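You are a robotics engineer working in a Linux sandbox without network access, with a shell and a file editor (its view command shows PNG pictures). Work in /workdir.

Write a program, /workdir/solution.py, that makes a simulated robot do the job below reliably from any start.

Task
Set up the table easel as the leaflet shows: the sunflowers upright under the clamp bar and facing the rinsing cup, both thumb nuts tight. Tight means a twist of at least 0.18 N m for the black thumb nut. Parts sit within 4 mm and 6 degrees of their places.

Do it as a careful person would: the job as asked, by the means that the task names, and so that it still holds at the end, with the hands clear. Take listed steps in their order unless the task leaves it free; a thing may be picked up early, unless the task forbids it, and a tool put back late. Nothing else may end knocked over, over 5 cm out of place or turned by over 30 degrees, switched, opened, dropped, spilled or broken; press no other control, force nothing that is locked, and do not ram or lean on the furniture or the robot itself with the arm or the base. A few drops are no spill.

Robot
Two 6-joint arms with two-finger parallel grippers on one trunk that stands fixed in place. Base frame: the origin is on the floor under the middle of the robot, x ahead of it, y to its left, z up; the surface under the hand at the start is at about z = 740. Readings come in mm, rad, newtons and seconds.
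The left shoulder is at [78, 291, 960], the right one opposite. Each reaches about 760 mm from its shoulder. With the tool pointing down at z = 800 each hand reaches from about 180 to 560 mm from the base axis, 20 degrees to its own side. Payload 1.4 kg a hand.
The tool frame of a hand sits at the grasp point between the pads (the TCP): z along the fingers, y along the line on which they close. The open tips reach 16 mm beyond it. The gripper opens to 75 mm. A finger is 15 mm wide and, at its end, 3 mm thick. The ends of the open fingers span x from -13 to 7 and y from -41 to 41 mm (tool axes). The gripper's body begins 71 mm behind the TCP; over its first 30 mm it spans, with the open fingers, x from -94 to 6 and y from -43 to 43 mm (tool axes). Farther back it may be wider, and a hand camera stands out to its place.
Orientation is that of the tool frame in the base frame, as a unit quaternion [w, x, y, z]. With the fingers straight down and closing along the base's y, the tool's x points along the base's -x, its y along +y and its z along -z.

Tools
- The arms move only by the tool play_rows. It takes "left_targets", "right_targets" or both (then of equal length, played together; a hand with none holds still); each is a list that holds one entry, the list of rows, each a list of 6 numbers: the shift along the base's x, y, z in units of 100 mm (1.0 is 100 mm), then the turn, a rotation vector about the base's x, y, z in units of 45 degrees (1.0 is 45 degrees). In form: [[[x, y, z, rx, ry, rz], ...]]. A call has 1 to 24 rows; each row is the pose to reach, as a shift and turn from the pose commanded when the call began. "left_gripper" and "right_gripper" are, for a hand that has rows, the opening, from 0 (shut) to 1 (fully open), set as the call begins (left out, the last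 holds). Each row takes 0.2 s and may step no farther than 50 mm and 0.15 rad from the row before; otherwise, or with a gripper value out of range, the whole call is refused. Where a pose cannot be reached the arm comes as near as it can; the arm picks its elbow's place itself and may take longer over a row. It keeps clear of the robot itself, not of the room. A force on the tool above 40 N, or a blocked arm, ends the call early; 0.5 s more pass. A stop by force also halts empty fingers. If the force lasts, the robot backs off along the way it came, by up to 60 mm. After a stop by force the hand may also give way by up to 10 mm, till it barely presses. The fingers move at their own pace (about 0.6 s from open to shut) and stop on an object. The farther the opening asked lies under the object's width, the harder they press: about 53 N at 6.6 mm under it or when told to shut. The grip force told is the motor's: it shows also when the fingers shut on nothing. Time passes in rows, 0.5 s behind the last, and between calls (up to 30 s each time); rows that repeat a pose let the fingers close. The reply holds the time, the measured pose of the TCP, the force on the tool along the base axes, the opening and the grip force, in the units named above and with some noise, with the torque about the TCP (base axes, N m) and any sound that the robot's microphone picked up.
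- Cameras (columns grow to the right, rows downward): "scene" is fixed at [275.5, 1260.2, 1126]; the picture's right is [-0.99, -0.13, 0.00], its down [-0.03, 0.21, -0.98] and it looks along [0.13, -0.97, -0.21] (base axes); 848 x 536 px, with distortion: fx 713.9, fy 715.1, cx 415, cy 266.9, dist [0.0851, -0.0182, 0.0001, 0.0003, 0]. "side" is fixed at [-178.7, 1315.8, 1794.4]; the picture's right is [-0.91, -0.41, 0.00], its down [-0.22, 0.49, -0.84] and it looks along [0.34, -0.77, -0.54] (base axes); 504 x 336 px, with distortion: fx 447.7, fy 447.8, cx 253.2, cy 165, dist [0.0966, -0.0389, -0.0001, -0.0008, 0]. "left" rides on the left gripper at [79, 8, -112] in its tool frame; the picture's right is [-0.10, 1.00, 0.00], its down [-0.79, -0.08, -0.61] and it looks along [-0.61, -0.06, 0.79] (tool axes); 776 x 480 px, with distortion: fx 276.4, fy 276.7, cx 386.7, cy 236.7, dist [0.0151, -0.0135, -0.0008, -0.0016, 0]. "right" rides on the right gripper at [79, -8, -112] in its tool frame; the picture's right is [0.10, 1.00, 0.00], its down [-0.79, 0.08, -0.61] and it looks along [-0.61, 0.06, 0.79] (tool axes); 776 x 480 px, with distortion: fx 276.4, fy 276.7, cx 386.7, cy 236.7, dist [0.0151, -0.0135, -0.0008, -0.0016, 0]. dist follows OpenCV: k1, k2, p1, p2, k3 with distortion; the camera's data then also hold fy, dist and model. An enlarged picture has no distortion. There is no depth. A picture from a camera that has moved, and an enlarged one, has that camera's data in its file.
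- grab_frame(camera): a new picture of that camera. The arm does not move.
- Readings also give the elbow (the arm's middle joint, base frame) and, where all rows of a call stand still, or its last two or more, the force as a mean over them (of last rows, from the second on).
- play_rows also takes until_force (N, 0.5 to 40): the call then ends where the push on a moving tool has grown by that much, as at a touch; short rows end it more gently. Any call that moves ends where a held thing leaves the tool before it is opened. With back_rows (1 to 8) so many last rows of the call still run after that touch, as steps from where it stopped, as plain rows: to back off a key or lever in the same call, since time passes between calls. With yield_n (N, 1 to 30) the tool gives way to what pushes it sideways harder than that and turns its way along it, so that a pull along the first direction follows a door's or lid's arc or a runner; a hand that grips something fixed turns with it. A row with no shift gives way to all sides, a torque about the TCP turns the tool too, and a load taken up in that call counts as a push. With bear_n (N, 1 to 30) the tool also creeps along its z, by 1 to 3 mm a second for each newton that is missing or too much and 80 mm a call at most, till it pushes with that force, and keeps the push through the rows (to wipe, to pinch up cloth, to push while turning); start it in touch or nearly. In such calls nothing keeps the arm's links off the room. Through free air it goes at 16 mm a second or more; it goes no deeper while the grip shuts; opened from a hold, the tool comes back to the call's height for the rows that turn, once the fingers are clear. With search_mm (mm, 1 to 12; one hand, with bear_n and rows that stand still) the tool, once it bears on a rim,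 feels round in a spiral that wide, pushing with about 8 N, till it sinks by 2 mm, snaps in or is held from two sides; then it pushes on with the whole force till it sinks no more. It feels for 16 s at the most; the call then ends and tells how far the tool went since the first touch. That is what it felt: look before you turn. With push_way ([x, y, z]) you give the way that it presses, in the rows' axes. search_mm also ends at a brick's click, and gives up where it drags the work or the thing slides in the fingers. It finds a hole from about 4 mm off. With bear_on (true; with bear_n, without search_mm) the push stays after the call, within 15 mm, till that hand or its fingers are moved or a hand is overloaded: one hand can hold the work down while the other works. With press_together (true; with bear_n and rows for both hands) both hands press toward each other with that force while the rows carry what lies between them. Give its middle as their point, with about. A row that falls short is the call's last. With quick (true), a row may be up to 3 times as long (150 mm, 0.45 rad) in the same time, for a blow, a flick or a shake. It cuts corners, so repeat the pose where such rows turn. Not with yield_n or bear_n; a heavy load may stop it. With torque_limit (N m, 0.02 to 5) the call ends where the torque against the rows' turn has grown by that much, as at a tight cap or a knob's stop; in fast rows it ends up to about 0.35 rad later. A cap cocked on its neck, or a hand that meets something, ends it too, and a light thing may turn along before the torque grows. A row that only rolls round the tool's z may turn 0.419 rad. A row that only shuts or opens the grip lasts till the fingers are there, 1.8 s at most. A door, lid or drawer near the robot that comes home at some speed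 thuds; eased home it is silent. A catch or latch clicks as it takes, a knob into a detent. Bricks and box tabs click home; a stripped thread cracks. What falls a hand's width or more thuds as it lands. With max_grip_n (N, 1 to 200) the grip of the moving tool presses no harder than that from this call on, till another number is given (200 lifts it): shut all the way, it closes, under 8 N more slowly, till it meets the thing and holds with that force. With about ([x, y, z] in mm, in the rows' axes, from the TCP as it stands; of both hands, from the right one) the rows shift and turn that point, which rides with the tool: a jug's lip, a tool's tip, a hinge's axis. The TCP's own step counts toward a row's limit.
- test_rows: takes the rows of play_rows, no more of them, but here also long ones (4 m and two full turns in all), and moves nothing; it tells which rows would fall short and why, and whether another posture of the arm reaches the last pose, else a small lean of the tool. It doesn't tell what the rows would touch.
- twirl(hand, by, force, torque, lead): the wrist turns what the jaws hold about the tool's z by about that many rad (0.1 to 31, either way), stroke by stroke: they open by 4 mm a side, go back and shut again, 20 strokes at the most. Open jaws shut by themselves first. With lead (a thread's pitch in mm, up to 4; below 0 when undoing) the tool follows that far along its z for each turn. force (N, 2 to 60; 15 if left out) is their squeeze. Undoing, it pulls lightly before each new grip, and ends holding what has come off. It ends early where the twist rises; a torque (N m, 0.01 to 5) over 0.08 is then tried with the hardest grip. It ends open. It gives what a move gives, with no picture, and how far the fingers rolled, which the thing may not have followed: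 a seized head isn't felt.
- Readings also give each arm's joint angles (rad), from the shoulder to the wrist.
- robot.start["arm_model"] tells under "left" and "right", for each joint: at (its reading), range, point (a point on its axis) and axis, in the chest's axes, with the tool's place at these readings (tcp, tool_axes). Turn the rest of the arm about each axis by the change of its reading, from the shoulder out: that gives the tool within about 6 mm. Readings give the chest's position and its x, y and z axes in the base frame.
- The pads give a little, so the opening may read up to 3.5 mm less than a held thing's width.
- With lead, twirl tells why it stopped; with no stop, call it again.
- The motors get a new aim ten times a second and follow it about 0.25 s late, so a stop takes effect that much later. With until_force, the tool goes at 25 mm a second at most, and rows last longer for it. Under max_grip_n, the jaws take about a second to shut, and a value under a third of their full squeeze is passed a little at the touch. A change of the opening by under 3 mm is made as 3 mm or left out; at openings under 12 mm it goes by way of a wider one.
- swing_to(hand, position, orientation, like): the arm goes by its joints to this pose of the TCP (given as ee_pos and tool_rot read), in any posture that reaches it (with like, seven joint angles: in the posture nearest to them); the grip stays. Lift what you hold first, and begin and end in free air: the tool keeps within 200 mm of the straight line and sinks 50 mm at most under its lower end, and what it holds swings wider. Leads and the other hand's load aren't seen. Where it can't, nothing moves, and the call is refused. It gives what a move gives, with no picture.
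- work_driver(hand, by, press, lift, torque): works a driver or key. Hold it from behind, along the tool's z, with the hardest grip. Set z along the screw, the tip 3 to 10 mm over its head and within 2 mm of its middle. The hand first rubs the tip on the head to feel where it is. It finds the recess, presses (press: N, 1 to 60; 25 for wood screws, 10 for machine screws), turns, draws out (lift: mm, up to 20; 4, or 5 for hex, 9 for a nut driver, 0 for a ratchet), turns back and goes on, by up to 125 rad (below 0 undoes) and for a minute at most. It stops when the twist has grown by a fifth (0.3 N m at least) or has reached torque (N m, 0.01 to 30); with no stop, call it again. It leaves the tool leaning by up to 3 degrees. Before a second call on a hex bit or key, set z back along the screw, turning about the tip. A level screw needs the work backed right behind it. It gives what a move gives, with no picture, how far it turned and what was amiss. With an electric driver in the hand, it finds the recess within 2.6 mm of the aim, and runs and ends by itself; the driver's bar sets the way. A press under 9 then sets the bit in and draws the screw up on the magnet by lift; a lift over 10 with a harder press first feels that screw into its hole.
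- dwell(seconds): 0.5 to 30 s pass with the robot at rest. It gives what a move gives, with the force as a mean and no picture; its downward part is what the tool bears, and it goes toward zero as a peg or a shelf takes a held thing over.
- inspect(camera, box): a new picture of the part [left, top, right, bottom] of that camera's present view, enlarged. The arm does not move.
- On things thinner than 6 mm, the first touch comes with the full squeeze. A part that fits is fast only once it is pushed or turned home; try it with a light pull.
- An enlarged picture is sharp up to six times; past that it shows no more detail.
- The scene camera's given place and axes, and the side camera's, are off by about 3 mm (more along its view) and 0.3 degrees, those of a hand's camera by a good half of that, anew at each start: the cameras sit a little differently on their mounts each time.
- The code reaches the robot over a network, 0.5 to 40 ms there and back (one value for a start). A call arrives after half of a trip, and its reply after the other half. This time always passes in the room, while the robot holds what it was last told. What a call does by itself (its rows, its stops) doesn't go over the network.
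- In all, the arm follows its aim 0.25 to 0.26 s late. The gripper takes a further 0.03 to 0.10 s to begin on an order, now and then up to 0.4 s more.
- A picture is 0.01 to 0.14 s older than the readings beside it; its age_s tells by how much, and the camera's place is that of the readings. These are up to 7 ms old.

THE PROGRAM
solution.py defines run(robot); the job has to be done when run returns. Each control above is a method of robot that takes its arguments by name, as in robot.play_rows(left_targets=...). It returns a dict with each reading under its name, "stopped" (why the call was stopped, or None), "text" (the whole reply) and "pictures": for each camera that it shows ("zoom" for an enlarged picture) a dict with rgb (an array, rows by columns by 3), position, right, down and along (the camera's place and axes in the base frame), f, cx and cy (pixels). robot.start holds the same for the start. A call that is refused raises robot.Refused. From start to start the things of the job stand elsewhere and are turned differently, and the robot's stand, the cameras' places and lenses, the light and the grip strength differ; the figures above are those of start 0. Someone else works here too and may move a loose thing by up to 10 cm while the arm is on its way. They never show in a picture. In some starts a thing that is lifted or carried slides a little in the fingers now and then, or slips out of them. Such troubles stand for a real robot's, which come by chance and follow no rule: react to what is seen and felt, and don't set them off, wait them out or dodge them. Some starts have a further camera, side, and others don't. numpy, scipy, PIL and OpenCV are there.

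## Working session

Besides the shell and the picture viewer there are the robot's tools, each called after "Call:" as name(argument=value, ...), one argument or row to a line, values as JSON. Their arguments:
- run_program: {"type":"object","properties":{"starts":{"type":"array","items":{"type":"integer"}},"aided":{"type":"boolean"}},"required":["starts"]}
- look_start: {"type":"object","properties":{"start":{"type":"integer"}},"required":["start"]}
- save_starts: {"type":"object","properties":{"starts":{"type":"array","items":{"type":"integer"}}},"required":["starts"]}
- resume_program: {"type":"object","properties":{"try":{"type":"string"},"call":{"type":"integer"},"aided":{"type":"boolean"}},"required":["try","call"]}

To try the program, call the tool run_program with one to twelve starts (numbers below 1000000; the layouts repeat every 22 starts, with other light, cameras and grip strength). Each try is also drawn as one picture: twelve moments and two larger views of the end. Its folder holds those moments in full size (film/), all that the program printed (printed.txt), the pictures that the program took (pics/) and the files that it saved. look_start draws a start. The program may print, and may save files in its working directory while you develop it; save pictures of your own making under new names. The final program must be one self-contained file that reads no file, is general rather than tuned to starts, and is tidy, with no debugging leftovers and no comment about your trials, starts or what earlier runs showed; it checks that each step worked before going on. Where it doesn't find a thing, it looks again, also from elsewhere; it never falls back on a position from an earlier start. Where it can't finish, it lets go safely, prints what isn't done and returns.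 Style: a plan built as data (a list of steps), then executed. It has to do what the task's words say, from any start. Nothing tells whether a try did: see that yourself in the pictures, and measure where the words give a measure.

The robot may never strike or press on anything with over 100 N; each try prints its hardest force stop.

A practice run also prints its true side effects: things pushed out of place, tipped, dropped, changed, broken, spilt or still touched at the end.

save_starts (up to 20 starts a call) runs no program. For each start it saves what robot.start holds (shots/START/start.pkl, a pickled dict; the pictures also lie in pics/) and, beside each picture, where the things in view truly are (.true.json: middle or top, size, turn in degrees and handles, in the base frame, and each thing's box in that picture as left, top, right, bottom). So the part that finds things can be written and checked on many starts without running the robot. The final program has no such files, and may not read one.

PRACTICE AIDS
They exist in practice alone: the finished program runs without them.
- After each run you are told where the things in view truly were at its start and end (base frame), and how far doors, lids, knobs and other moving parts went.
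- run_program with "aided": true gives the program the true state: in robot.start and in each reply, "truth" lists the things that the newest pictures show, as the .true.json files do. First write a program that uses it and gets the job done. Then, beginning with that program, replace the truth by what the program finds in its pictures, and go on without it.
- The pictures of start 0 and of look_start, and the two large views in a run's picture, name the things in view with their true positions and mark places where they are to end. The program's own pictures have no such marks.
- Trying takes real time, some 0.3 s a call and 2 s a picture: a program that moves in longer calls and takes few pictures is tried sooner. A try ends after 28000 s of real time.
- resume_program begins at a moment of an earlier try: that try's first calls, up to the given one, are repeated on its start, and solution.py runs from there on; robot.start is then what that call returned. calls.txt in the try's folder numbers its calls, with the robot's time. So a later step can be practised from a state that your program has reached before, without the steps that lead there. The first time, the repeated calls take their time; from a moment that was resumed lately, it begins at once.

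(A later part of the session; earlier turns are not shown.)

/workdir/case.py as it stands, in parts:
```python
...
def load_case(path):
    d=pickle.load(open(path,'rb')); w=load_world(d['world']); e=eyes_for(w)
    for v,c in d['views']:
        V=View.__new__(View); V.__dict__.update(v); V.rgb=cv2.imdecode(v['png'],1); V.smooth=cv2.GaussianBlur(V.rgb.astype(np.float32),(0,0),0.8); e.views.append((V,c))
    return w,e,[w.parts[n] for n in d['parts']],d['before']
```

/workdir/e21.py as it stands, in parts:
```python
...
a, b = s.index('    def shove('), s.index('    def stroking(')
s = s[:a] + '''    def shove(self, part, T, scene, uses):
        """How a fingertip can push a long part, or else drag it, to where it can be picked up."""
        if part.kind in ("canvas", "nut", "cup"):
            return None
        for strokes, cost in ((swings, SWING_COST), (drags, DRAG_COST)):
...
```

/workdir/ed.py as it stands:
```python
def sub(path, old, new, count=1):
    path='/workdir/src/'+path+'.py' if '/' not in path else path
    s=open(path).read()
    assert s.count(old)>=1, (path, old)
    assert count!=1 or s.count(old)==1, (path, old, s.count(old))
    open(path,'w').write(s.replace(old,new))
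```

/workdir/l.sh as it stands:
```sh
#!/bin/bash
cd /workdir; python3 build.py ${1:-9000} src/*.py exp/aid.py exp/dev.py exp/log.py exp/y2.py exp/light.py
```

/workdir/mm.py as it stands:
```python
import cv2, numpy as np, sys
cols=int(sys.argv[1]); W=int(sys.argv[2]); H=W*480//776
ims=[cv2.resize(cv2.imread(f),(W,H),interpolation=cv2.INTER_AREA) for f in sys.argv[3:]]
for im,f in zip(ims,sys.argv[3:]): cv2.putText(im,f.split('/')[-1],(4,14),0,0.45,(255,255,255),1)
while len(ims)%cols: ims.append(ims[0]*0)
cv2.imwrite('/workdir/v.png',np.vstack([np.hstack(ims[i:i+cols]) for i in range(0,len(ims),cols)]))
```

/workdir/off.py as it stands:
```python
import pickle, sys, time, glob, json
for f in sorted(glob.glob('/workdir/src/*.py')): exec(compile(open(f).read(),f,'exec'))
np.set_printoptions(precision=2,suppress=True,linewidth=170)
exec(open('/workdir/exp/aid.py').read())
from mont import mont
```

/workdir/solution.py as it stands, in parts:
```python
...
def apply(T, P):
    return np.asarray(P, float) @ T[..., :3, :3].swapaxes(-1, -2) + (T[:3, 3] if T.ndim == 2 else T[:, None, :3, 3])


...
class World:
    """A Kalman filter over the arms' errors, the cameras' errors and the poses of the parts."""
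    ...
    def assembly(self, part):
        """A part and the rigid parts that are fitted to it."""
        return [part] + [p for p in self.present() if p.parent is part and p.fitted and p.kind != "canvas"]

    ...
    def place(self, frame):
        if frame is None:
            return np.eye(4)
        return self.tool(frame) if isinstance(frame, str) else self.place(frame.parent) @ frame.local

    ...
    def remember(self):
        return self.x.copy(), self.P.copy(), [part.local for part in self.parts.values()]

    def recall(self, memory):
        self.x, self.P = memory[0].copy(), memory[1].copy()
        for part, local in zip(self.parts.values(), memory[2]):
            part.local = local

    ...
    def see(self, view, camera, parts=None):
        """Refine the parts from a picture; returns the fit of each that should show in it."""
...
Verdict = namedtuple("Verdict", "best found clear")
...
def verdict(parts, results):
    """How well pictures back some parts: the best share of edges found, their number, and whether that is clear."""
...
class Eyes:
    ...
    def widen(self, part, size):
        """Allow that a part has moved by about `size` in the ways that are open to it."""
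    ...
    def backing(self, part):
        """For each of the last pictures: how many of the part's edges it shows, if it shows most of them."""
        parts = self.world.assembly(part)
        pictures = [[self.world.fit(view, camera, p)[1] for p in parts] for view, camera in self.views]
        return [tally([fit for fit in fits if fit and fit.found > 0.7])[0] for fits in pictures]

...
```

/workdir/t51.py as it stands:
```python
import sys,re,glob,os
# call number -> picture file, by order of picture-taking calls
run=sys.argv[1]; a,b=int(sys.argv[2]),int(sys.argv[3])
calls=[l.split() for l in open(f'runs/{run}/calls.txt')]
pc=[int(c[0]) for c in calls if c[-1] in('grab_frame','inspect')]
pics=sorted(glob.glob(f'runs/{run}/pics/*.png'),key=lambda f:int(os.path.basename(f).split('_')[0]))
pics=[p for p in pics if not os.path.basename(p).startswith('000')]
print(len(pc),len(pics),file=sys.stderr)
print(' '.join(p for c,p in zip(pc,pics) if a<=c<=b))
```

```bash
cd /workdir; sed -n 532,760p runs/043_start92/log.txt | grep -v "see \|grip " | cut -c1-260
```

```text
===== [417 422s 683r] tighten the first thumb nut
[417 422s 683r] grasp nut1 <right pad [ 0.  0. 14.] z [ 0.5 -0.5 -0.7] tilt 0 s -0.5>
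[417 422s 683r] park left
     settle 1.04 
   shut 27.0 27.5
   inhand [-0.78  0.16 -1.61] [-0.01 -0.06  0.01] foot [ 501.21 -244.66] -162.7 h -213.8 d [ 127.9  -140.12] r [  0.08   0.95
[430 437s 696r] bring right
[432 444s 703r] station left nut1 arr(5, 6)
   inhand [-0.14  0.34 -2.36] [-0.2   3.31  0.15] foot [ 499.68 -243.95] -162.9 h 41.9 d [0.8  1.09] r [ 1.99 -2.82  0.29] F 
## saved over_nut1 at call 437
[437 449s 711r] start right
[437 449s 711r] align right nut1 8.60 0.50
   inhand [-0.78  0.29 -1.42] [-0.24  3.75  0.18] foot [ 500.24 -243.78] -162.8 h 16.1 d [-0.58  0.96] r [ 0.05 -0.63 -0.21] 
     settle 0.30 h 11.8 d [-0.15 -0.17] r [-0.2   0.09  0.06] F [9.6 0.7 3.4] M [-0.04  0.13 -0.04]
[443 452s 716r] sink right nut1 6.90 2.50
     bear 2 -0N h 8.6 d [ 0.09 -0.83] r [-0.13  0.24  0.11] F [4.2 0.1 1. ] M [0.03 0.04 0.  ]
     bear 2 -0N h 6.6 d [ 0.62 -1.41] r [-0.06 -0.01  0.1 ] F [0.9 0.  4.5] M [-0.01  0.23  0.01]
   inhand [-1.07  0.29 -1.15] [-0.2   3.9   0.15] foot [ 500.65 -243.78] -163.1 h 6.7 d [ 0.1 -0.1] r [-0.04 -0.18  0.27] F [
     bear 8 2N h 6.8 d [-2.3  -0.73] r [ -0.1    0.8  -59.91] F [ 3.2 -0.7  2.3] M [0.01 0.01 0.11]
     TURN 60 got 59.9 d [-2.3  -0.73  0.61] tilt 0.8 F [ 3.2 -0.7  2.3] M [0.01 0.01 0.11] tw 0.10 w 27.0 
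     DOUBT 454 nut1 0.88/35 -> 0.88/48 False moved 13.3
   inhand [  5.38   0.47 -10.36] [-0.08 13.65 -0.08] foot [ 501.37 -243.76] -163.3 h 7.6 d [10.94 -7.01] r [  0.29  -9.47 -59.72
tighten the first thumb nut: the nut does not go on its stud
[454 456s 731r] recover 0
   scanned: foot[493,-220,760]-163 leaflet[825,-189,872]-85 canvas[497,-220,882]-163 block[632,-463,749]74 ledge[498,-233,819]-163 post1[559,-225,873]-163 post2[443,-261,873]-164 clamp[498,-231,949]-163 head[502,-242,987]-162 cup[442,239,765]-1 nut1[548,-220,1
[458 456s 736r] bring right
   TRAIL 460 right [-0.5 -1.4 -2.6 -5.3  4.1 -0.1] lead [ 0.  -1.7 -0.3 -2.1  0.7 -0.3] q [-0. 20. 82. 32. 36. 27.]
[460 462s 745r] station left nut1 arr(5, 6)
     DOUBT 465 nut1 0.68/59 -> 0.87/47 False moved 6.7; foot 0.44/117 -> 0.47/164 False moved 13.9
[465 463s 751r] lose foot
tighten the first thumb nut: the foot is not where it was expected
[465 463s 751r] recover 1
   ADOPT foot [ 496. -209.  760.] x [-0.93 -0.36 -0.  ] up [-0. -0.  1.] TRUTH 
   scanned: foot[496,-209,760]-159 leaflet[824,-188,872]-85 canvas[499,-209,882]-161 block[631,-462,749]74 ledge[501,-222,819]-160 post1[561,-212,873]-159 post2[448,-251,873]-160 clamp[500,-220,949]-162 head[505,-230,988]-162 cup[442,239,765]-1 nut1[552,-219,1
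[470 463s 765r] put_down right ([ 330. -420.  740.] 0)
   inhand [-0.28  0.52 -1.14] [ 0.12  6.44 -0.25] foot [ 504.94 -232.62] -159.2 h -213.3 d [282.46 121.32] r [  7.07   0.55 1
     settle 3.46 h -246.8 d [291.64 108.81] r [ -0.58   0.81 158.97] F [ 0.5 -1.1  0.2] M [-0.03  0.01 -0.02]
     bear 2 0N h -249.4 d [290.78 112.7 ] r [  0.    -1.   159.22] F [0.  0.3 2. ] M [0.09 0.05 0.02]
     bear 2 0N h -246.8 d [285.62 125.5 ] r [  1.07  -2.6  158.95] F [-2.1  3.7  2. ] M [0.01 0.04 0.03]
     bear 2 0N h -248.7 d [289.99 114.71] r [  0.37  -1.53 159.03] F [ 0.2 -0.9  2.4] M [0.01 0.07 0.01]
     bear 2 0N h -246.2 d [283.85 128.23] r [  2.02  -3.52 159.22] F [0.2 1.6 0.2] M [-0.02  0.03 -0.01]
     bear 2 0N h -248.6 d [290.82 113.94] r [  0.09  -1.35 158.87] F [-0.2 -0.5  2.4] M [0.03 0.01 0.04]
     bear 2 0N h -246.9 d [285.71 124.9 ] r [  1.34  -3.05 159.25] F [-0.8  1.8  0.7] M [ 0.01  0.04 -0.01]
     bear 2 0N h -249.5 d [290.31 113.45] r [  0.1   -0.77 158.88] F [-1.7  1.8  2.8] M [0.   0.05 0.02]
     bear 2 0N h -247.1 d [284.77 125.92] r [  1.45  -2.98 159.02] F [-1.   2.5  1.1] M [ 0.1   0.   -0.04]
     bear 2 0N h -249.6 d [290.23 114.13] r [  0.43  -1.8  159.3 ] F [ 0.8 -1.5  0.6] M [ 0.07  0.02 -0.01]
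     bear 2 0N h -246.6 d [284.88 126.42] r [  1.55  -2.98 158.92] F [-0.6  2.2  1.1] M [-0.08  0.02  0.02]
make ready again: something lies under the nut
[487 485s 789r] recover 1
   scanned: foot:? leaflet[824,-188,872]-85 canvas[499,-209,882]-161 block[631,-462,749]74 ledge[501,-222,819]-160 post1[561,-212,873]-159 post2[448,-251,873]-160 clamp[500,-220,949]-162 head[505,-230,988]-162 cup[442,239,765]-1 nut1[352,-441,782]-0 nut2[631,3
[492 485s 797r] put_down right ([ 330. -420.  740.] 0)
   inhand [-0.46  0.48 -1.04] [ 0.12  5.64 -0.26] foot [ 504.93 -232.65] -159.2 h -211.2 d [289.9  114.23] r [  1.35  -1.17 1
     settle 0.19 h -247.6 d [290.79 111.94] r [ -0.32  -0.33 158.98] F [-0.9 -4.8 -2.7] M [0.01 0.02 0.08]
     bear 2 0N h -250.2 d [290.91 111.62] r [  0.07  -0.91 159.08] F [0.2 2.3 2.6] M [-0.03  0.05 -0.04]
     bear 2 0N h -252.0 d [289.23 114.18] r [  0.65  -1.18 159.23] F [1.1 1.5 2.4] M [ 0.04  0.13 -0.02]
     bear 2 1N h -252.2 d [288.91 114.61] r [  0.57  -1.05 158.78] F [-0.3 -3.6  5.6] M [0.03 0.12 0.05]
[500 494s 805r] release right None
     bear 1 -0N h -252.4 d [289.11 113.99] r [  0.42  -0.69 158.68] F [0.  1.1 2.5] M [ 0.03 -0.06  0.03]
   ADOPT foot [ 509. -242.  760.] x [-1.   -0.05 -0.  ] up [-0. -0.  1.] TRUTH 
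   scanned: foot[510,-242,760]-177 leaflet[824,-189,872]-85 canvas[512,-243,882]-179 block[631,-463,749]74 ledge[510,-256,819]-178 post1[571,-265,873]-177 post2[451,-267,873]-178 clamp[510,-253,949]-180 head[511,-265,987]180 cup[441,239,765]-1 nut1[333,-421,74
[510 497s 818r] grasp nut1 <right pad [ 0.  0. 14.] z [ 0.4  0.4 -0.8] tilt 0 s -1.0>
     settle 0.59 
   shut 26.2 27.8
   inhand [-1.8   0.11 -1.04] [-0.02 -0.22  0.  ] foot [ 510.69 -267.31] -177.3 h -214.3 d [247.2  143.94] r [ -1.69  -0.05 1
[521 507s 829r] bring right
[523 512s 836r] station left nut1 arr(5, 6)
   inhand [-1.68  0.17 -0.85] [-0.11 -0.5   0.04] foot [ 510.89 -266.2 ] -177.6 h 40.2 d [0.09 3.75] r [-0.64  0.58  0.43] F 
## saved over_nut1 at call 528
[528 514s 842r] start right
[528 514s 842r] align right nut1 8.60 0.50
   inhand [-2.03  0.14 -0.54] [-0.18 -0.1   0.08] foot [ 510.91 -266.49] -177.9 h 14.1 d [1.02 0.25] r [-0.21 -0.74  0.28] F 
     settle 0.54 h 12.3 d [-0.07 -0.08] r [-0.12 -0.4   0.01] F [10.5 -0.1  4.9] M [0.04 0.12 0.04]
[534 516s 849r] sink right nut1 6.90 2.50
     bear 2 -0N h 9.4 d [ 0.27 -0.1 ] r [ 0.3  -0.06  0.09] F [ 3.3 -0.7  1.3] M [0.01 0.06 0.  ]
     bear 2 -0N h 7.2 d [ 0.85 -0.31] r [ 0.19  0.06 -0.06] F [ 7.5 -0.3  2.8] M [-0.03  0.18  0.02]
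   inhand [-1.92  0.15 -0.64] [-0.21 -0.04  0.1 ] foot [ 511.16 -266.8 ] -177.8 h 6.9 d [0.35 0.19] r [-0.11 -0.26 -0.04] F [
     bear 8 2N h 7.4 d [-0.73 -0.04] r [ -0.58   0.48 -59.67] F [ 3.  -1.2  3.8] M [0.05 0.12 0.11]
     TURN 60 got 59.7 d [-0.73 -0.04  0.97] tilt 0.7 F [ 3.  -1.2  3.8] M [0.05 0.12 0.11] tw 0.11 w 26.2 
   inhand [-2.1   0.14 -0.37] [-0.16  0.62  0.07] foot [ 510.94 -267.04] -177.9 h 6.7 d [-0.29  0.11] r [ -0.38  -0.21 -59.62
[545 521s 865r] release right foot
     bear 1 -0N h 6.0 d [ 0.16 -0.14] r [ -0.1   -0.28 -59.71] F [-5.5 -1.3 -2.7] M [ 0.05 -0.02  0.06]
[548 524s 868r] tighten nut1
[548 524s 868r] approach nut1 <right pad [ 0.  0. 14.] z [-0.5 -0.5 -0.7] tilt 0 s 2.6> 6.03 1.57
[548 524s 868r] park left
     settle 0.67 
[556 537s 880r] TAKE h 6.03 seen 6.8 w 27.4 foot [ 511.   -266.85] -177.4 q [-3. 30. 64. 50. 33. 38.]
     TURN 90 got 90.0 d [-0.73 -1.11 -3.43] tilt 0.1 F [-10.2  -3.7   0.5] M [ 0.11 -0.12  0.13] tw 0.20 w 27.4 
     settle 0.70 
[564 548s 896r] TAKE h 5.78 seen 6.6 w 27.0 foot [ 510.67 -266.74] -177.4 q [-3. 30. 63. 51. 33. 39.]
     TURN 90 got 89.7 d [-0.65  0.33  1.16] tilt 0.3 F [ 0.5 -0.3 -0.2] M [ 0.03 -0.08  0.14] tw 0.14 w 27.0 
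     settle 0.88 
[571 559s 912r] TAKE h 5.53 seen 6.2 w 27.4 foot [ 510.58 -267.1 ] -177.5 q [-4. 31. 64. 50. 33. 39.]
     TURN 90 got 90.2 d [-0.5   2.26 -2.08] tilt 0.1 F [-7.8 -3.6 -0.2] M [ 0.04 -0.12  0.15] tw 0.18 w 27.0 
     settle 0.22 
[578 569s 928r] TAKE h 5.28 seen 5.9 w 27.4 foot [ 510.52 -267.4 ] -177.6 q [-4. 31. 65. 50. 34. 39.]
     TURN 90 got 89.7 d [-0.89 -0.51 -5.72] tilt 0.5 F [-2.9 -1.4  0.1] M [ 0.09 -0.05  0.07] tw 0.09 w 27.4 
     settle 1.12 
[585 580s 943r] TAKE h 5.03 seen 5.5 w 27.0 foot [ 510.74 -268.43] -177.8 q [-4. 30. 64. 50. 34. 39.]
     TURN 90 got 89.7 d [-1.35 -1.05 -0.85] tilt 0.5 F [-8.9 -3.8 -0.8] M [ 0.14 -0.05  0.14] tw 0.20 w 27.0 
     settle 0.94 
```

```bash
cd /workdir; cat src/i_sight.py; python3 t51.py 043_start92 448 458
```

```text
# ---------------------------------------------------------------- keeping an eye on the parts

Verdict = namedtuple("Verdict", "best found clear")


def tally(fits):
    """The numbers of edges that were found and that were expected."""
    return sum(fit.found * fit.expected for fit in fits), sum(fit.expected for fit in fits)


def verdict(parts, results):
    """How well pictures back some parts: the best share of edges found, their number, and whether that is clear."""
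    pictures = [[result[part.name] for part in parts if part.name in result] for result in results]
    fits = [fit for some in pictures for fit in some]
    if not fits:
        return Verdict(1.0, 0.0, True)
    found, expected = tally(fits)
    hit, whole = sum(fit.support for fit in fits) + np.diag(doubt(1.0, 1.0) ** -2)
    weakest = np.linalg.eigvals(np.linalg.solve(whole, hit)).real.min()
    best = max(np.divide(*tally(some)) for some in pictures if some)
    return Verdict(best, found, found > 0.78 * expected and weakest > 0.3)


def facing(world, canvas, views):
    """How many more pictures show colours on the canvas's front, or none on its back, than the other way round."""
    T, votes = world.place(canvas), 0
    for view, camera in views:
        C = world.camera(camera)
        side = unit(apply(inv(T), C[:3, 3]) - canvas.shape.middle)[1]
        W = apply(T, [(x, math.copysign(7.5, side), z) for x in range(-70, 71, 10) for z in range(30, 111, 10)])
        P = apply(inv(C), W)
        shown = view.shows(P) & ~hidden(C[:3, 3], W, besides(world.screens(camera), canvas))
        if abs(side) > 0.22 and shown.mean() > 0.6:
            red, _, blue = view.colours(view.project(P[shown])[None])[0].T + 6.0
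            painted = np.ptp(np.percentile(np.log(blue / red), (10, 90))) > 0.4
            votes += 1 if painted == (side < 0) else -1
    return votes


def around(point, radius):
    return np.asarray(point) + radius * np.vstack([np.eye(3), -np.eye(3)])


def aimed(eyes, target):
    """Camera poses [eye, roll] that show the target above the fingers."""
    along = unit(target - eyes)
    right = unit(np.cross(along, EZ) + 1e-6)
    C = np.tile(np.eye(4), (len(eyes), 1, 1))
    C[:, :3] = np.stack([right, np.cross(along, right), along, eyes], -1)
    rolls = [pose(R=rot(EZ * roll) @ rot(EY * pan) @ rot(-EX * dip))
             for roll in np.arange(12) * math.pi / 6 for pan, dip in ((0, 0.25), (0, 0.5), (0.5, 0.25), (-0.5, 0.25))]
    return C[:, None] @ np.array(rolls)


class Eyes:
    """Checks and refines parts whose place is roughly known, in enlarged pictures."""

    def __init__(self, rig):
        self.rig, self.world = rig, rig.world
        self.fixed = [camera for camera in ("scene", "side") if camera in self.world.lens]
        self.views = []

    def preview(self, camera, points, parts, q=None):
        """The box to enlarge around the points, and the edges of the parts that it should show."""
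        world, lens = self.world, self.world.lens[camera]
        C = world.camera(camera) if q is None else world.tool(camera, q) @ world.mount[camera]
        box = lens.box(apply(inv(C), points))
        if box is None:
            return None, []
        view, screens = lens.enlarged(box), world.screens(camera, q)
        return box, [Edges(view, C, part.shape, world.place(part), besides(screens, part)) for part in parts]

    def watch(self, parts, cameras, points=None):
        """Look at the parts and refine their poses; returns those that should have shown and did not."""
        world, before, fits = self.world, self.world.remember(), []
        self.views = []
        if points is None:
            points = np.vstack([around(apply(world.place(p), p.shape.middle), p.shape.radius + 25) for p in parts])
        for camera in cameras:
            box, edges = self.preview(camera, points, [p for part in parts for p in world.assembly(part)])
            if any(len(e) >= 14 for e in edges):
                self.views.append((self.rig.picture(camera, box), camera))
                fits.append(world.see(*self.views[-1]))
                for name, fit in fits[-1].items():
                    part = world.parts[name]
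                    part.misses = part.misses + 1 if fit.found < 0.3 and part not in parts else 0
        verdicts = self.reconsider(parts, [verdict(world.assembly(part), fits) for part in parts], before)
        return [part for part, v in zip(parts, verdicts) if v.best < SEEN or not part.sure]

    def reconsider(self, parts, verdicts, before):
        """Go through the last pictures again, both ways, with more leeway for the parts that are in doubt."""
        world = self.world
        for size, way in ((4.0, 1), (4.0, -1), (10.0, 1), (10.0, -1)):
            doubtful = [(part, v) for part, v in zip(parts, verdicts) if not v.clear]
            if not doubtful:
                break
            kept = world.remember()
            world.recall(before)
            for part, _ in doubtful:
                self.widen(part, size)
            order = np.argsort(-sum(np.array(self.backing(part)) for part, _ in doubtful))
            fits = [world.see(*self.views[k]) for k in order[::way]]
            second = [verdict(world.assembly(part), fits) for part in parts]
            margin = sum(2.0 + 0.05 * v.found for _, v in doubtful)
            if sum(v.found for v in second) > sum(v.found for v in verdicts) + margin:
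                verdicts = second
            else:
                world.recall(kept)
        return verdicts

    def widen(self, part, size):
        """Allow that a part has moved by about `size` in the ways that are open to it."""
        world = self.world
        if isinstance(part.parent, str):
            world.loosen(part, doubt((size, 0.3, size), (0.5, 1.5 * size, 0.5)), world.tool(part.parent) @ pose(PAD))
            world.mistrust(part.parent, 4.0 * WOBBLE)
        elif part.parent:
            world.loosen(part, doubt((size if part.kind == "canvas" else 0.3, 0.3, size), (1.0, 1.0, 0.3)))
            self.widen(part.parent, size / 2)
        else:
            world.sway(size / 8 * (part.kind == "foot"))
            middle = pose(apply(world.place(part), part.shape.middle))
            world.loosen(part, doubt((size, size, 0), (0, 0, size / 2)), middle)

    def backing(self, part):
        """For each of the last pictures: how many of the part's edges it shows, if it shows most of them."""
        parts = self.world.assembly(part)
        pictures = [[self.world.fit(view, camera, p)[1] for p in parts] for view, camera in self.views]
        return [tally([fit for fit in fits if fit and fit.found > 0.7])[0] for fits in pictures]

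    def accept(self, part):
        """Refine a part from the last pictures, the clearest first, if they back its pose."""
        backing = self.backing(part)
        if max(backing, default=0.0) < 5:
            return False
        for k in np.argsort(backing)[::-1]:
            self.world.see(*self.views[k], [part])
        return True

    def information(self, camera, points, held, bases, q=None):
        """What a picture would tell of the held part's pose against the bases', about the middle of the points."""
        doubts, edges = [], self.preview(camera, points, [held] + bases, q)[1]
        for group in (slice(0, 1), slice(1, None)):
            H = np.diag(doubt(10.0, 10.0) ** -2)
            for part, e in list(zip([held] + bases, edges))[group]:
                lever = apply(self.world.place(part), part.shape.middle) - points.mean(0)
                G = np.hstack([e.gradient[:, :3], e.gradient[:, 3:] + np.cross(lever, e.gradient[:, :3])])
                H = H + G.T @ (G * (e.share / e.noise ** 2)[:, None])
            doubts.append(np.linalg.inv(H))
        return np.linalg.inv(sum(doubts) + np.diag(doubt(0.1, 0.05) ** 2))

    def viewpoints(self, hand, target, distances, heights, keep_clear=()):
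        """Postures, the easiest for each place, in which a hand's camera faces a target."""
        world = self.world
        eyes = np.array([target + d * np.array([math.cos(a) * math.cos(e), math.sin(a) * math.cos(e), math.sin(e)])
                         for d in distances for e in np.array(heights) * DEG for a in np.arange(18) * math.pi / 9])
        q = world.joints(hand, aimed(eyes, target) @ inv(world.mount[hand]))
        scores = np.minimum(slack(q), 0.25) - 0.02 * np.linalg.norm((q - world.q[hand]) * JOINT_COST, axis=-1)
        q = q[np.arange(len(q))[:, None], np.argsort(-scores, axis=1)[:, :3]].reshape(-1, 6)
        space = Space(world, hand, world.opening[hand])
        covers = [space.other] + [world.balls(OTHER[hand], posture) for posture in keep_clear]
        space.other = tuple(np.concatenate(column) for column in zip(*covers))
        good = slack(q) > 0.08
        if good.any():
            good[good] = space.clearance(q[good]) > 28
        good = good.reshape(-1, 3)
        return q.reshape(-1, 3, 6)[good.any(1), good.argmax(1)[good.any(1)]]

    def best_viewpoints(self, hand, points, held, bases, keep_clear):
        """Postures for the free hand from which it sees best how the held part stands to the bases."""
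        q = self.viewpoints(hand, points.mean(0), (230, 330), (0, 20, 45), keep_clear)
        known = sum(self.information(camera, points, held, bases) for camera in self.fixed + [OTHER[hand]]) / 2
        weights = np.array([1.0, 1.0, 0.3, 600.0, 600.0, 0.0 if held.kind in ("nut", "cup") else 3000.0])
        q = q[::1 + len(q) // 40]
        errors = [np.diag(np.linalg.inv(known + self.information(hand, points, held, bases, posture))) @ weights
                  for posture in q]
        return q[np.argsort(errors)[:3]]
runs/043_start92/pics/486_zoom.png runs/043_start92/pics/487_zoom.png runs/043_start92/pics/489_zoom.png runs/043_start92/pics/490_zoom.png runs/043_start92/pics/491_zoom.png runs/043_start92/pics/492_zoom.png runs/043_start92/pics/493_left.png runs/043_start92/pics/494_right.png runs/043_start92/pics/495_scene.png runs/043_start92/pics/496_side.png342 342
```

```bash
cd /workdir; grep -h "DOUBT" runs/04[13]_start*/log.txt runs/03*_start*/log.txt | grep -v "moved 0.0$" | awk '{$1="";print}' | cut -c1-170 | head -100
```

```text
 353 nut1 0.92/60 -> 0.92/64 True moved 0.4
 280 canvas 0.13/9 -> 0.99/75 True moved 4.6
 538 foot 0.82/245 -> 0.98/288 True moved 2.4
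 609 nut2 1.00/33 -> 1.00/36 False moved 0.4
 614 nut2 1.00/23 -> 1.00/53 True moved 10.4
 411 nut1 0.87/34 -> 0.82/70 True moved 1.6
 452 foot 0.96/331 -> 0.93/425 True moved 0.8
 717 nut2 0.91/88 -> 0.90/96 True moved 0.2
 25 post1 0.61/28 -> 0.89/33 True moved 9.1
 380 nut1 0.94/61 -> 0.94/56 False moved 0.7
 492 foot 0.54/110 -> 0.89/180 True moved 1.7
 513 foot 0.49/96 -> 0.87/166 True moved 1.0
 578 nut1 0.90/74 -> 0.94/80 True moved 1.0
 258 canvas 0.98/42 -> 1.00/57 True moved 1.1
 631 nut2 0.95/59 -> 0.95/59 True moved 1.5
 834 cup 0.89/107 -> 0.88/123 True moved 1.4
 353 nut1 0.95/86 -> 0.93/83 False moved 0.5
 155 post2 1.00/91 -> 1.00/133 True moved 2.7
 273 canvas 0.80/15 -> 1.00/19 True moved 1.1
 324 clamp 0.77/127 -> 0.98/167 True moved 1.9
 914 cup 0.58/36 -> 1.00/52 False moved 4.2; foot 0.52/332 -> 0.92/646 True moved 8.1
 82 foot 1.00/176 -> 0.99/235 True moved 2.7
 650 foot 0.87/734 -> 0.87/807 True moved 0.7
 53 foot 0.99/201 -> 0.99/239 True moved 2.7
 833 foot 0.85/444 -> 0.93/539 True moved 1.5
 607 nut2 1.00/70 -> 0.95/90 False moved 0.8
 352 foot 1.00/113 -> 1.00/132 True moved 2.0
 287 canvas 0.76/18 -> 0.93/22 True moved 0.9
 873 foot 0.90/356 -> 0.91/383 True moved 2.6
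 171 foot 0.94/305 -> 0.98/342 True moved 0.7
 446 nut1 1.00/75 -> 1.00/71 False moved 0.1
 603 foot 0.63/81 -> 0.73/95 False moved 2.1
 610 foot 0.69/92 -> 0.71/102 False moved 10.0
 903 foot 0.54/162 -> 0.97/390 True moved 17.5
 143 foot 0.96/349 -> 0.96/461 True moved 1.5
 270 canvas 0.91/76 -> 1.00/122 True moved 10.0
 430 nut1 1.00/75 -> 0.97/101 True moved 0.6
 481 foot 0.70/116 -> 0.89/148 True moved 4.2
 881 cup 0.98/69 -> 0.97/87 True moved 1.7
 41 post1 1.00/52 -> 1.00/57 False moved 0.2
 651 nut2 0.94/85 -> 0.97/90 False moved 0.2
 850 nut2 0.93/120 -> 0.91/130 True moved 0.7
 283 canvas 0.99/34 -> 1.00/44 True moved 5.6
 454 nut1 0.88/35 -> 0.88/48 False moved 13.3
 465 nut1 0.68/59 -> 0.87/47 False moved 6.7; foot 0.44/117 -> 0.47/164 False moved 13.9
 334 foot 0.91/304 -> 0.91/345 True moved 1.8
 610 foot 0.88/454 -> 0.93/471 True moved 1.0
 636 foot 0.75/252 -> 0.84/267 True moved 1.3
 697 foot 0.77/148 -> 0.85/162 True moved 0.3
 737 foot 0.95/460 -> 0.96/541 True moved 2.3; nut1 0.87/116 -> 1.00/126 True moved 2.2
 430 nut1 0.68/61 -> 0.72/70 False moved 11.4
 465 nut1 0.83/63 -> 0.92/68 False moved 0.3
 885 foot 0.94/547 -> 0.93/603 False moved 3.5
 1177 cup 1.00/71 -> 0.98/98 True moved 2.0
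 436 head 0.92/119 -> 0.97/145 True moved 5.0
 516 nut1 1.00/51 -> 1.00/60 True moved 1.5
 645 foot 0.75/106 -> 0.88/117 True moved 4.8
 699 foot 0.94/285 -> 0.96/328 True moved 1.8
 231 canvas 0.73/40 -> 0.99/61 False moved 28.6
 193 ledge 0.55/61 -> 1.00/174 True moved 25.1
 294 canvas 0.62/48 -> 1.00/89 True moved 18.2
 301 canvas 0.87/137 -> 1.00/172 True moved 3.3
 705 foot 0.81/480 -> 0.89/535 True moved 0.3
 327 clamp 0.41/19 -> 1.00/46 True moved 3.1
 446 nut1 1.00/45 -> 0.91/48 False moved 2.6
 665 nut2 0.73/46 -> 0.80/58 False moved 4.6
 678 nut2 0.31/16 -> 0.74/39 False moved 8.0
 699 nut2 1.00/69 -> 1.00/70 True moved 0.4
 434 foot 0.75/125 -> 0.88/146 True moved 3.5
 448 foot 0.66/110 -> 0.94/144 True moved 2.2
 390 canvas 0.30/11 -> 1.00/60 True moved 4.3
 428 clamp 0.95/88 -> 0.95/94 True moved 1.0
 430 nut1 0.93/70 -> 0.94/81 True moved 9.0
 27 foot 0.14/16 -> 0.98/112 True moved 1.3
 719 nut2 0.96/82 -> 0.95/99 True moved 0.3
 54 post1 0.96/76 -> 0.96/94 True moved 1.6
 89 post2 1.00/49 -> 0.84/71 False moved 15.9
 193 foot 0.93/295 -> 0.94/423 True moved 2.9
 860 foot 0.53/200 -> 1.00/347 True moved 10.0
 305 canvas 0.20/13 -> 0.78/50 False moved 10.8
 313 canvas 0.79/57 -> 1.00/84 True moved 7.8
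 530 foot 0.65/146 -> 0.87/194 True moved 2.3
 549 foot 0.70/157 -> 0.86/193 True moved 1.1
 293 canvas 0.67/59 -> 1.00/87 True moved 4.4
 860 cup 0.55/17 -> 1.00/24 True moved 13.2
 834 foot 0.62/299 -> 0.97/533 True moved 6.0
 85 post1 1.00/89 -> 1.00/127 True moved 3.4
 293 canvas 1.00/67 -> 1.00/73 True moved 0.5
 423 nut1 0.81/39 -> 0.82/41 False moved 1.2
 866 foot 0.80/372 -> 0.96/457 True moved 0.2
 82 post2 1.00/142 -> 0.97/151 True moved 2.3
 136 ledge 0.99/239 -> 0.99/305 True moved 0.3
 766 nut2 0.92/70 -> 0.87/92 True moved 1.5
 109 post2 0.88/76 -> 1.00/125 True moved 3.6
 813 cup 0.90/62 -> 0.99/95 True moved 1.4
 408 head 1.00/65 -> 1.00/102 True moved 1.6
 443 foot 0.70/246 -> 0.94/334 True moved 1.0
 275 canvas 0.92/117 -> 1.00/130 True moved 3.2
 536 canvas 0.99/67 -> 0.96/94 True moved 4.8
```

```bash
cd /workdir; ls runs/043_start92/pics | sed -n '480,498p' | tr '\n' ' '; sed -n 446,458p runs/043_start92/calls.txt; grep -n "see 45[0-4]\|see 44[6-9]" runs/043_start92/log.txt | cut -c1-200; cat t51.py
```

```text
542_zoom.png 543_zoom.json 543_zoom.png 544_left.json 544_left.png 545_right.json 545_right.png 546_scene.json 546_scene.png 547_side.json 547_side.png 548_zoom.json 548_zoom.png 550_zoom.json 550_zoom.png 551_zoom.json 551_zoom.png 553_zoom.json 553_zoom.png 446 453.3 s inspect
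447 453.4 s inspect
448 453.5 s inspect
449 453.6 s inspect
450 455.8 s play_rows
451 455.9 s inspect
452 455.9 s inspect
453 456.0 s inspect
454 456.1 s inspect
455 456.8 s grab_frame
456 456.9 s grab_frame
457 456.9 s grab_frame
458 456.9 s grab_frame
563:     see 446 scene post1:1.00 clamp:0.99 head:1.00 nut1:0.98
564:     see 447 left post1:1.00 clamp:0.93 head:1.00 leaflet:0.62 canvas:0.17
565:     see 448 right post1:1.00 clamp:0.90 head:0.92 leaflet:0.06 nut1:0.92
566:     see 449 side post2:0.90 clamp:0.89 head:1.00
570:     see 451 scene post1:1.00 clamp:0.96 head:0.99 nut1:0.88
571:     see 452 left post1:0.96 clamp:0.94 head:1.00 leaflet:0.05 canvas:0.44
572:     see 453 right post1:1.00 clamp:0.88 head:0.90 leaflet:0.72 canvas:0.07 nut1:0.73
573:     see 454 side post1:1.00 post2:0.95 clamp:0.94 head:0.97
574:     see 454 right post1:0.95 clamp:0.93 head:0.90 leaflet:0.78 canvas:0.14 nut1:0.83
575:     see 454 scene post1:1.00 clamp:0.95 head:0.99 nut1:0.45
576:     see 454 left post1:0.96 clamp:0.95 head:1.00 leaflet:0.00 canvas:0.41 nut1:0.56
577:     see 454 side post1:1.00 post2:0.83 clamp:0.89 head:0.97
578:     see 454 side post1:1.00 post2:0.78 clamp:0.96 head:0.97
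579:     see 454 left post1:0.96 clamp:0.95 head:1.00 leaflet:0.00 canvas:0.38
580:     see 454 scene post1:1.00 clamp:0.98 head:0.99 nut1:0.88
581:     see 454 right post1:1.00 clamp:0.91 head:0.90 leaflet:0.75 canvas:0.07 nut1:0.72
582:     see 454 right post1:0.95 clamp:0.93 head:0.90 leaflet:0.78 canvas:0.14 nut1:0.88
583:     see 454 scene post1:1.00 clamp:0.95 head:0.99 nut1:0.46
584:     see 454 left post1:0.96 clamp:0.95 head:1.00 leaflet:0.00 canvas:0.38 nut1:0.65
585:     see 454 side post1:1.00 post2:0.78 clamp:0.89 head:0.97 nut1:0.15
586:     see 454 side post1:1.00 post2:0.78 clamp:0.96 head:0.97
587:     see 454 left post1:0.96 clamp:0.95 head:1.00 leaflet:0.00 canvas:0.38
588:     see 454 scene post1:1.00 clamp:0.98 head:0.99 nut1:0.88
589:     see 454 right post1:1.00 clamp:0.91 head:0.90 leaflet:0.75 canvas:0.07 nut1:0.73
import sys,re,glob,os
# call number -> picture file, by order of picture-taking calls
run=sys.argv[1]; a,b=int(sys.argv[2]),int(sys.argv[3])
calls=[l.split() for l in open(f'runs/{run}/calls.txt')]
pc=[int(c[0]) for c in calls if c[-1] in('grab_frame','inspect')]
pics=sorted(glob.glob(f'runs/{run}/pics/*.png'),key=lambda f:int(os.path.basename(f).split('_')[0]))
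pics=[p for p in pics if not os.path.basename(p).startswith('000')]
print(len(pc),len(pics),file=sys.stderr)
print(' '.join(p for c,p in zip(pc,pics) if a<=c<=b))
```

```bash
cd /workdir; python3 mm.py 4 480 runs/043_start92/pics/48[4-7]_zoom.png runs/043_start92/pics/489_zoom.png runs/043_start92/pics/49[0-2]_zoom.png
```

```text
(no output)
```

View /workdir/v.png

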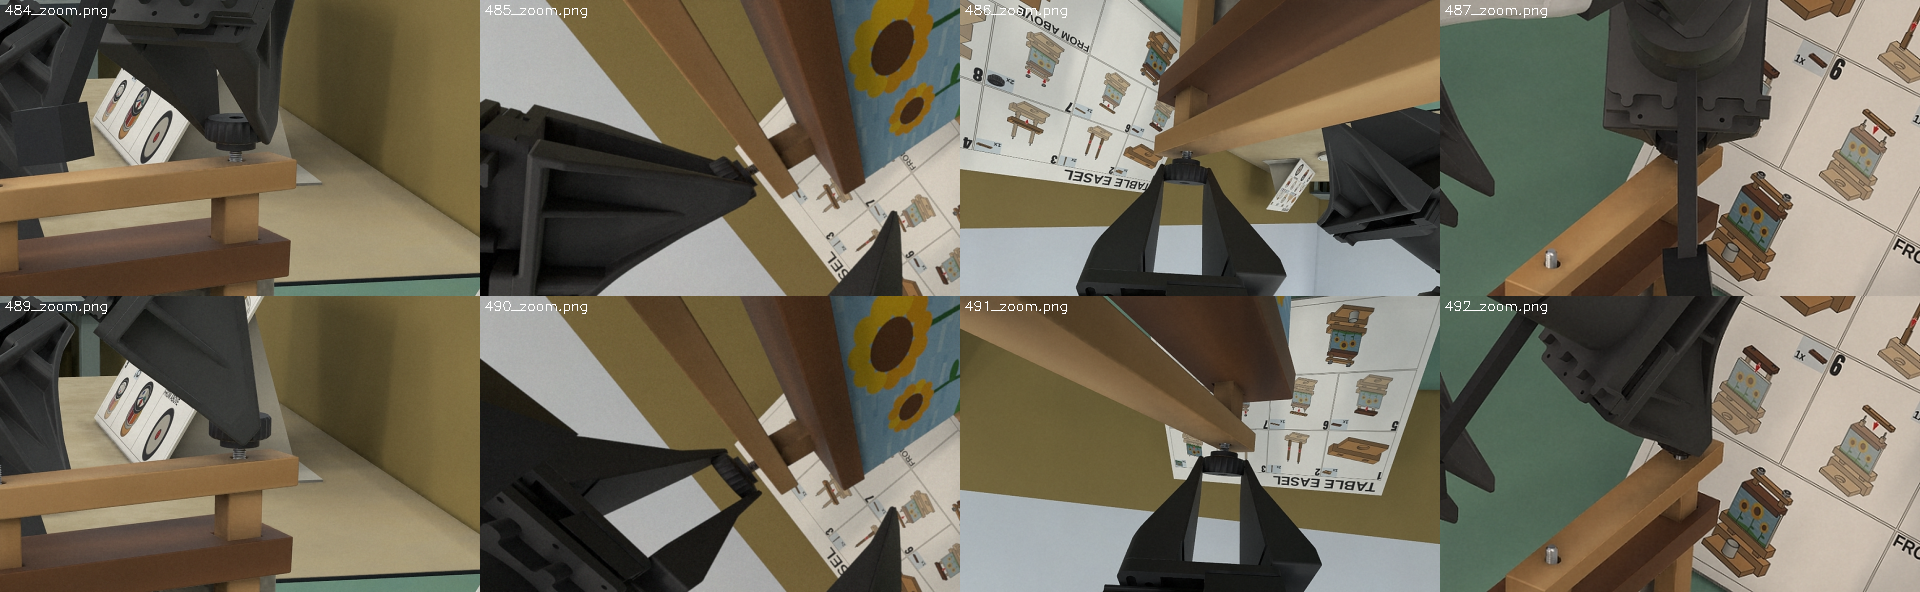

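```bash
cd /workdir; cat case.py; ls runs/*/case*.pkl | wc -l; ls runs/*/case*.pkl | cut -d/ -f2 | cut -d_ -f1 | uniq -c; df -h /workdir | tail -1
```

```text
from off import *
def load_world(d):
    w = World(pickle.load(open('/workdir/shots/0/start.pkl', 'rb')))
    w.__dict__.update(d['world']); w.lens = {}
    for c, v in d['lens'].items(): w.lens[c] = View.__new__(View); w.lens[c].__dict__.update(v)
    for c, v in d['parts'].items():
        w.parts[c].__dict__.update(v)
        if isinstance(v['parent'], tuple): w.parts[c].parent = w.parts[v['parent'][1]]
    return w
def load_pic(path):
    j=json.load(open(path[:-4]+'.json')); j['rgb']=cv2.imread(path)[:,:,::-1]; return View(j)
def eyes_for(w):
    class R: world=w
    return Eyes(R)
def load_case(path):
    d=pickle.load(open(path,'rb')); w=load_world(d['world']); e=eyes_for(w)
    for v,c in d['views']:
        V=View.__new__(View); V.__dict__.update(v); V.rgb=cv2.imdecode(v['png'],1); V.smooth=cv2.GaussianBlur(V.rgb.astype(np.float32),(0,0),0.8); e.views.append((V,c))
    return w,e,[w.parts[n] for n in d['parts']],d['before']
219
    107 020
     64 023
     48 024
/dev/vda        252G   15G   67G  18% /
```

```bash
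cd /workdir; cat > e22.py <<'E'
from ed import sub
sub('i_sight', '"best found clear")', '"best found missed clear")')
sub('i_sight', '''    """How well pictures back some parts: the best share of edges found, their number, and whether that is clear."""''', '''    """How well pictures back some parts: the best share of edges found, edges found and missed, and if it is clear."""''')
sub('i_sight', 'Verdict(1.0, 0.0, True)', 'Verdict(1.0, 0.0, 0.0, True)')
sub('i_sight', 'return Verdict(best, found, found', 'return Verdict(best, found, expected - found, found')
sub('i_sight', '''            margin = sum(2.0 + 0.05 * v.found for _, v in doubtful)
            if sum(v.found for v in second) > sum(v.found for v in verdicts) + margin:
''', '''            gain = sum(b.found - a.found - 0.5 * max(b.missed - a.missed, 0.0) for a, b in zip(verdicts, second))
            if gain > sum(2.0 + 0.05 * v.found for _, v in doubtful):
''')
E
python3 e22.py; ./l.sh 11000; awk 'length>120' src/*.py; cat off.py | head -20; cat > t84.py <<'E'
import sys, glob, copy
from case import *
import solution as S
def reconsider(e, parts, verdicts, before, lam):
    world = e.world
    for size, way in ((4.0, 1), (4.0, -1), (10.0, 1), (10.0, -1)):
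        doubtful = [(part, v) for part, v in zip(parts, verdicts) if not v.clear]
        if not doubtful: break
        kept = world.remember(); world.recall(before)
        for part, _ in doubtful: e.widen(part, size)
        order = np.argsort(-sum(np.array(e.backing(part)) for part, _ in doubtful))
        fits = [world.see(*e.views[k]) for k in order[::way]]
        second = [verdict(world.assembly(part), fits) for part in parts]
        gain = sum(b.found - a.found - lam * max(b.missed - a.missed, 0.0) for a, b in zip(verdicts, second))
        if gain > sum(2.0 + 0.05 * v.found for _, v in doubtful): verdicts = second
        else: world.recall(kept)
    return verdicts
S.World.see = S.World.see.__wrapped__
files = sorted(glob.glob('runs/02[34]*/case*.pkl'))[int(sys.argv[1])::2]
for f in files:
    try:
        out = []
        for lam in (0.0, 0.5):
            w, e, parts, before = load_case(f); w.recall(before)
            fits = [w.see(*v) for v in e.views]; v0 = [verdict(w.assembly(p), fits) for p in parts]; was = [w.place(p) for p in parts]
            v1 = reconsider(e, parts, v0, before, lam)
            out.append('; '.join(f"{p.name} {a.found:.0f}-{a.missed:.0f} -> {b.found:.0f}-{b.missed:.0f} {b.clear} {np.abs(apply(w.place(p), p.shape.corners) - apply(T, p.shape.corners)).max():.1f}" for p, a, b, T in zip(parts, v0, v1, was) if not a.clear))
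            if v1 is v0: break
        if len(out) == 2: print(f[5:], 'SAME' if out[0] == out[1] else 'DIFF', out[0], '' if out[0] == out[1] else '|| ' + out[1], flush=True)
    except Exception as x: print(f, 'ERR', repr(x), flush=True)
E
export OMP_NUM_THREADS=1 OPENBLAS_NUM_THREADS=1; (timeout 540 python3 t84.py 0 > /tmp/a.txt 2>&1 &) ; timeout 540 python3 t84.py 1 > /tmp/b.txt 2>&1; sleep 20; cat /tmp/a.txt /tmp/b.txt | cut -c1-220
```

```text
import pickle, sys, time, glob, json
for f in sorted(glob.glob('/workdir/src/*.py')): exec(compile(open(f).read(),f,'exec'))
np.set_printoptions(precision=2,suppress=True,linewidth=170)
exec(open('/workdir/exp/aid.py').read())
from mont import mont
023_start12/case0326.pkl SAME clamp 120-58 -> 141-37 True 2.2 
023_start12/case0949.pkl SAME cup 111-35 -> 138-8 True 1.7 
023_start13/case0651.pkl SAME foot 98-45 -> 125-10 True 20.6 
023_start14/case0024.pkl SAME post1 48-106 -> 60-94 False 0.0 
023_start14/case0048.pkl SAME post1 71-55 -> 110-14 True 5.6 
023_start14/case0062.pkl SAME post1 57-51 -> 97-21 True 7.0 
023_start14/case0072.pkl SAME post1 58-49 -> 95-24 True 7.2 
023_start14/case0107.pkl SAME post1 89-64 -> 132-13 True 5.1 
023_start14/case0125.pkl SAME post1 72-61 -> 109-26 True 6.3 
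023_start14/case0157.pkl SAME post1 75-55 -> 112-20 True 5.3 
023_start14/case0169.pkl SAME post1 73-55 -> 109-20 True 4.5 
023_start14/case0207.pkl SAME post1 89-56 -> 133-12 True 2.0 
023_start14/case0225.pkl SAME post1 72-63 -> 118-20 True 2.8 
023_start14/case0238.pkl SAME post1 83-62 -> 120-25 True 3.3 
023_start14/case0255.pkl DIFF post1 65-59 -> 103-25 True 3.1 || post1 65-59 -> 97-32 False 3.2
023_start14/case0514.pkl SAME foot 346-115 -> 393-73 True 0.8 
023_start14/case0886.pkl SAME nut2 67-27 -> 66-28 False 0.2 
023_start19/case0316.pkl SAME clamp 69-36 -> 92-15 True 2.2 
023_start19/case0476.pkl SAME foot 267-109 -> 330-41 True 3.3 
023_start19/case0511.pkl SAME foot 117-36 -> 133-36 True 0.4 
023_start20/case0357.pkl SAME clamp 35-28 -> 61-7 True 1.9 
023_start21/case0055.pkl DIFF post1 21-52 -> 41-91 False 0.0 || post1 21-52 -> 21-52 False 0.0
024_start24/case0568.pkl SAME foot 324-110 -> 347-88 True 1.1 
024_start25/case0148.pkl SAME post2 90-39 -> 127-2 True 15.4 
024_start26/case0612.pkl SAME foot 323-83 -> 379-65 True 2.6 
024_start27/case0086.pkl SAME post1 99-43 -> 137-5 True 2.1 
024_start28/case0858.pkl SAME cup 50-19 -> 52-19 False 3.6 
024_start29/case0304.pkl SAME clamp 5-76 -> 8-72 False 0.0 
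024_start30/case0126.pkl SAME foot 192-241 -> 408-33 True 7.7 
024_start31/case0025.pkl SAME foot 15-242 -> 43-209 False 0.0 
024_start31/case0411.pkl SAME foot 337-152 -> 463-45 True 0.4 
024_start31/case0858.pkl SAME foot 50-139 -> 177-58 False 32.6 
024_start32/case0240.pkl SAME clamp 41-30 -> 65-5 True 2.0 
024_start32/case0290.pkl SAME foot 222-73 -> 254-45 True 1.0 
024_start32/case0553.pkl SAME nut2 34-14 -> 43-3 True 1.4 
024_start33/case0313.pkl SAME clamp 40-35 -> 71-4 True 3.0 
024_start33/case0823.pkl SAME cup 104-35 -> 134-5 True 1.8 
024_start35/case0143.pkl SAME ledge 111-38 -> 147-2 True 1.8 
024_start35/case0268.pkl SAME clamp 32-34 -> 66-1 True 3.5 
024_start35/case0382.pkl SAME nut1 71-25 -> 74-22 False 1.2 
024_start35/case0813.pkl SAME foot 500-156 -> 553-85 True 3.1 
023_start12/case0286.pkl SAME canvas 57-32 -> 89-0 True 4.4 
023_start12/case0320.pkl SAME clamp 39-43 -> 83-0 True 2.5 
023_start12/case0690.pkl SAME foot 493-165 -> 575-73 True 0.9 
023_start13/case0588.pkl SAME foot 327-107 -> 370-61 True 2.4 
023_start13/case0824.pkl SAME foot 197-78 -> 220-54 True 6.1 
023_start14/case0052.pkl SAME post1 56-50 -> 93-22 True 5.7 
023_start14/case0067.pkl SAME post1 66-43 -> 94-26 True 7.8 
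023_start14/case0102.pkl SAME post1 91-55 -> 121-25 True 5.1 
023_start14/case0119.pkl SAME post1 74-59 -> 116-21 True 5.4 
023_start14/case0131.pkl SAME post1 74-61 -> 116-20 True 6.3 
023_start14/case0144.pkl SAME post1 88-61 -> 128-10 True 4.4 
023_start14/case0163.pkl SAME post1 72-56 -> 109-17 True 5.4 
023_start14/case0202.pkl SAME post1 91-59 -> 132-12 True 2.0 
023_start14/case0219.pkl SAME post1 79-59 -> 112-23 True 2.2 
023_start14/case0231.pkl SAME post1 72-55 -> 96-34 False 3.9 
023_start14/case0243.pkl SAME post1 80-64 -> 114-23 True 3.0 
023_start14/case0404.pkl SAME foot 338-143 -> 382-94 True 0.6 
023_start14/case0519.pkl SAME foot 302-122 -> 346-73 True 0.5 
023_start17/case0883.pkl SAME cup 68-20 -> 81-4 True 1.4 
023_start18/case0303.pkl SAME head 0-58 -> 29-29 False 0.0 
023_start19/case0040.pkl SAME post1 114-29 -> 129-19 True 0.8 
023_start19/case0467.pkl SAME nut1 29-16 -> 20-26 False 13.5; foot 212-280 -> 432-109 True 19.5 
023_start19/case0498.pkl SAME foot 121-38 -> 132-38 False 0.7 
023_start19/case0646.pkl SAME nut2 27-26 -> 47-6 True 3.2 
023_start22/case0041.pkl SAME post1 145-42 -> 170-18 True 1.3 
023_start22/case0174.pkl SAME ledge 35-200 -> 103-125 False 0.0 
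024_start24/case0335.pkl SAME nut1 62-42 -> 74-30 False 0.9; foot 374-120 -> 462-48 True 1.1 
024_start25/case0078.pkl SAME post1 98-47 -> 128-14 True 1.4 
024_start27/case0044.pkl SAME post1 12-120 -> 72-51 False 10.5 
024_start27/case0359.pkl SAME clamp 41-17 -> 58-0 True 1.8 
024_start28/case0153.pkl SAME ledge 60-130 -> 74-119 False 0.0 
024_start28/case0862.pkl SAME cup 49-22 -> 53-18 False 1.2 
024_start29/case0270.pkl SAME canvas 50-45 -> 83-13 True 19.1 
024_start29/case0428.pkl SAME nut1 38-11 -> 41-9 True 2.5 
024_start30/case0130.pkl SAME ledge 28-207 -> 47-178 False 0.0 
024_start31/case0347.pkl SAME foot 190-60 -> 228-21 True 0.8 
024_start32/case0213.pkl SAME canvas 43-57 -> 104-0 True 26.1 
024_start32/case0282.pkl SAME foot 166-86 -> 205-37 True 3.8 
024_start32/case0433.pkl SAME foot 30-22 -> 53-7 True 7.1 
024_start33/case0035.pkl SAME post1 82-65 -> 131-17 True 3.2 
024_start33/case0430.pkl SAME nut1 42-17 -> 48-10 True 0.3 
024_start34/case0023.pkl SAME foot 33-301 -> 75-257 False 0.0 
024_start35/case0345.pkl SAME head 167-62 -> 184-46 True 3.3 
024_start35/case0599.pkl SAME nut2 75-45 -> 91-25 True 0.4 
024_start35/case0816.pkl SAME cup 2-135 -> 15-114 False 0.0 
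```

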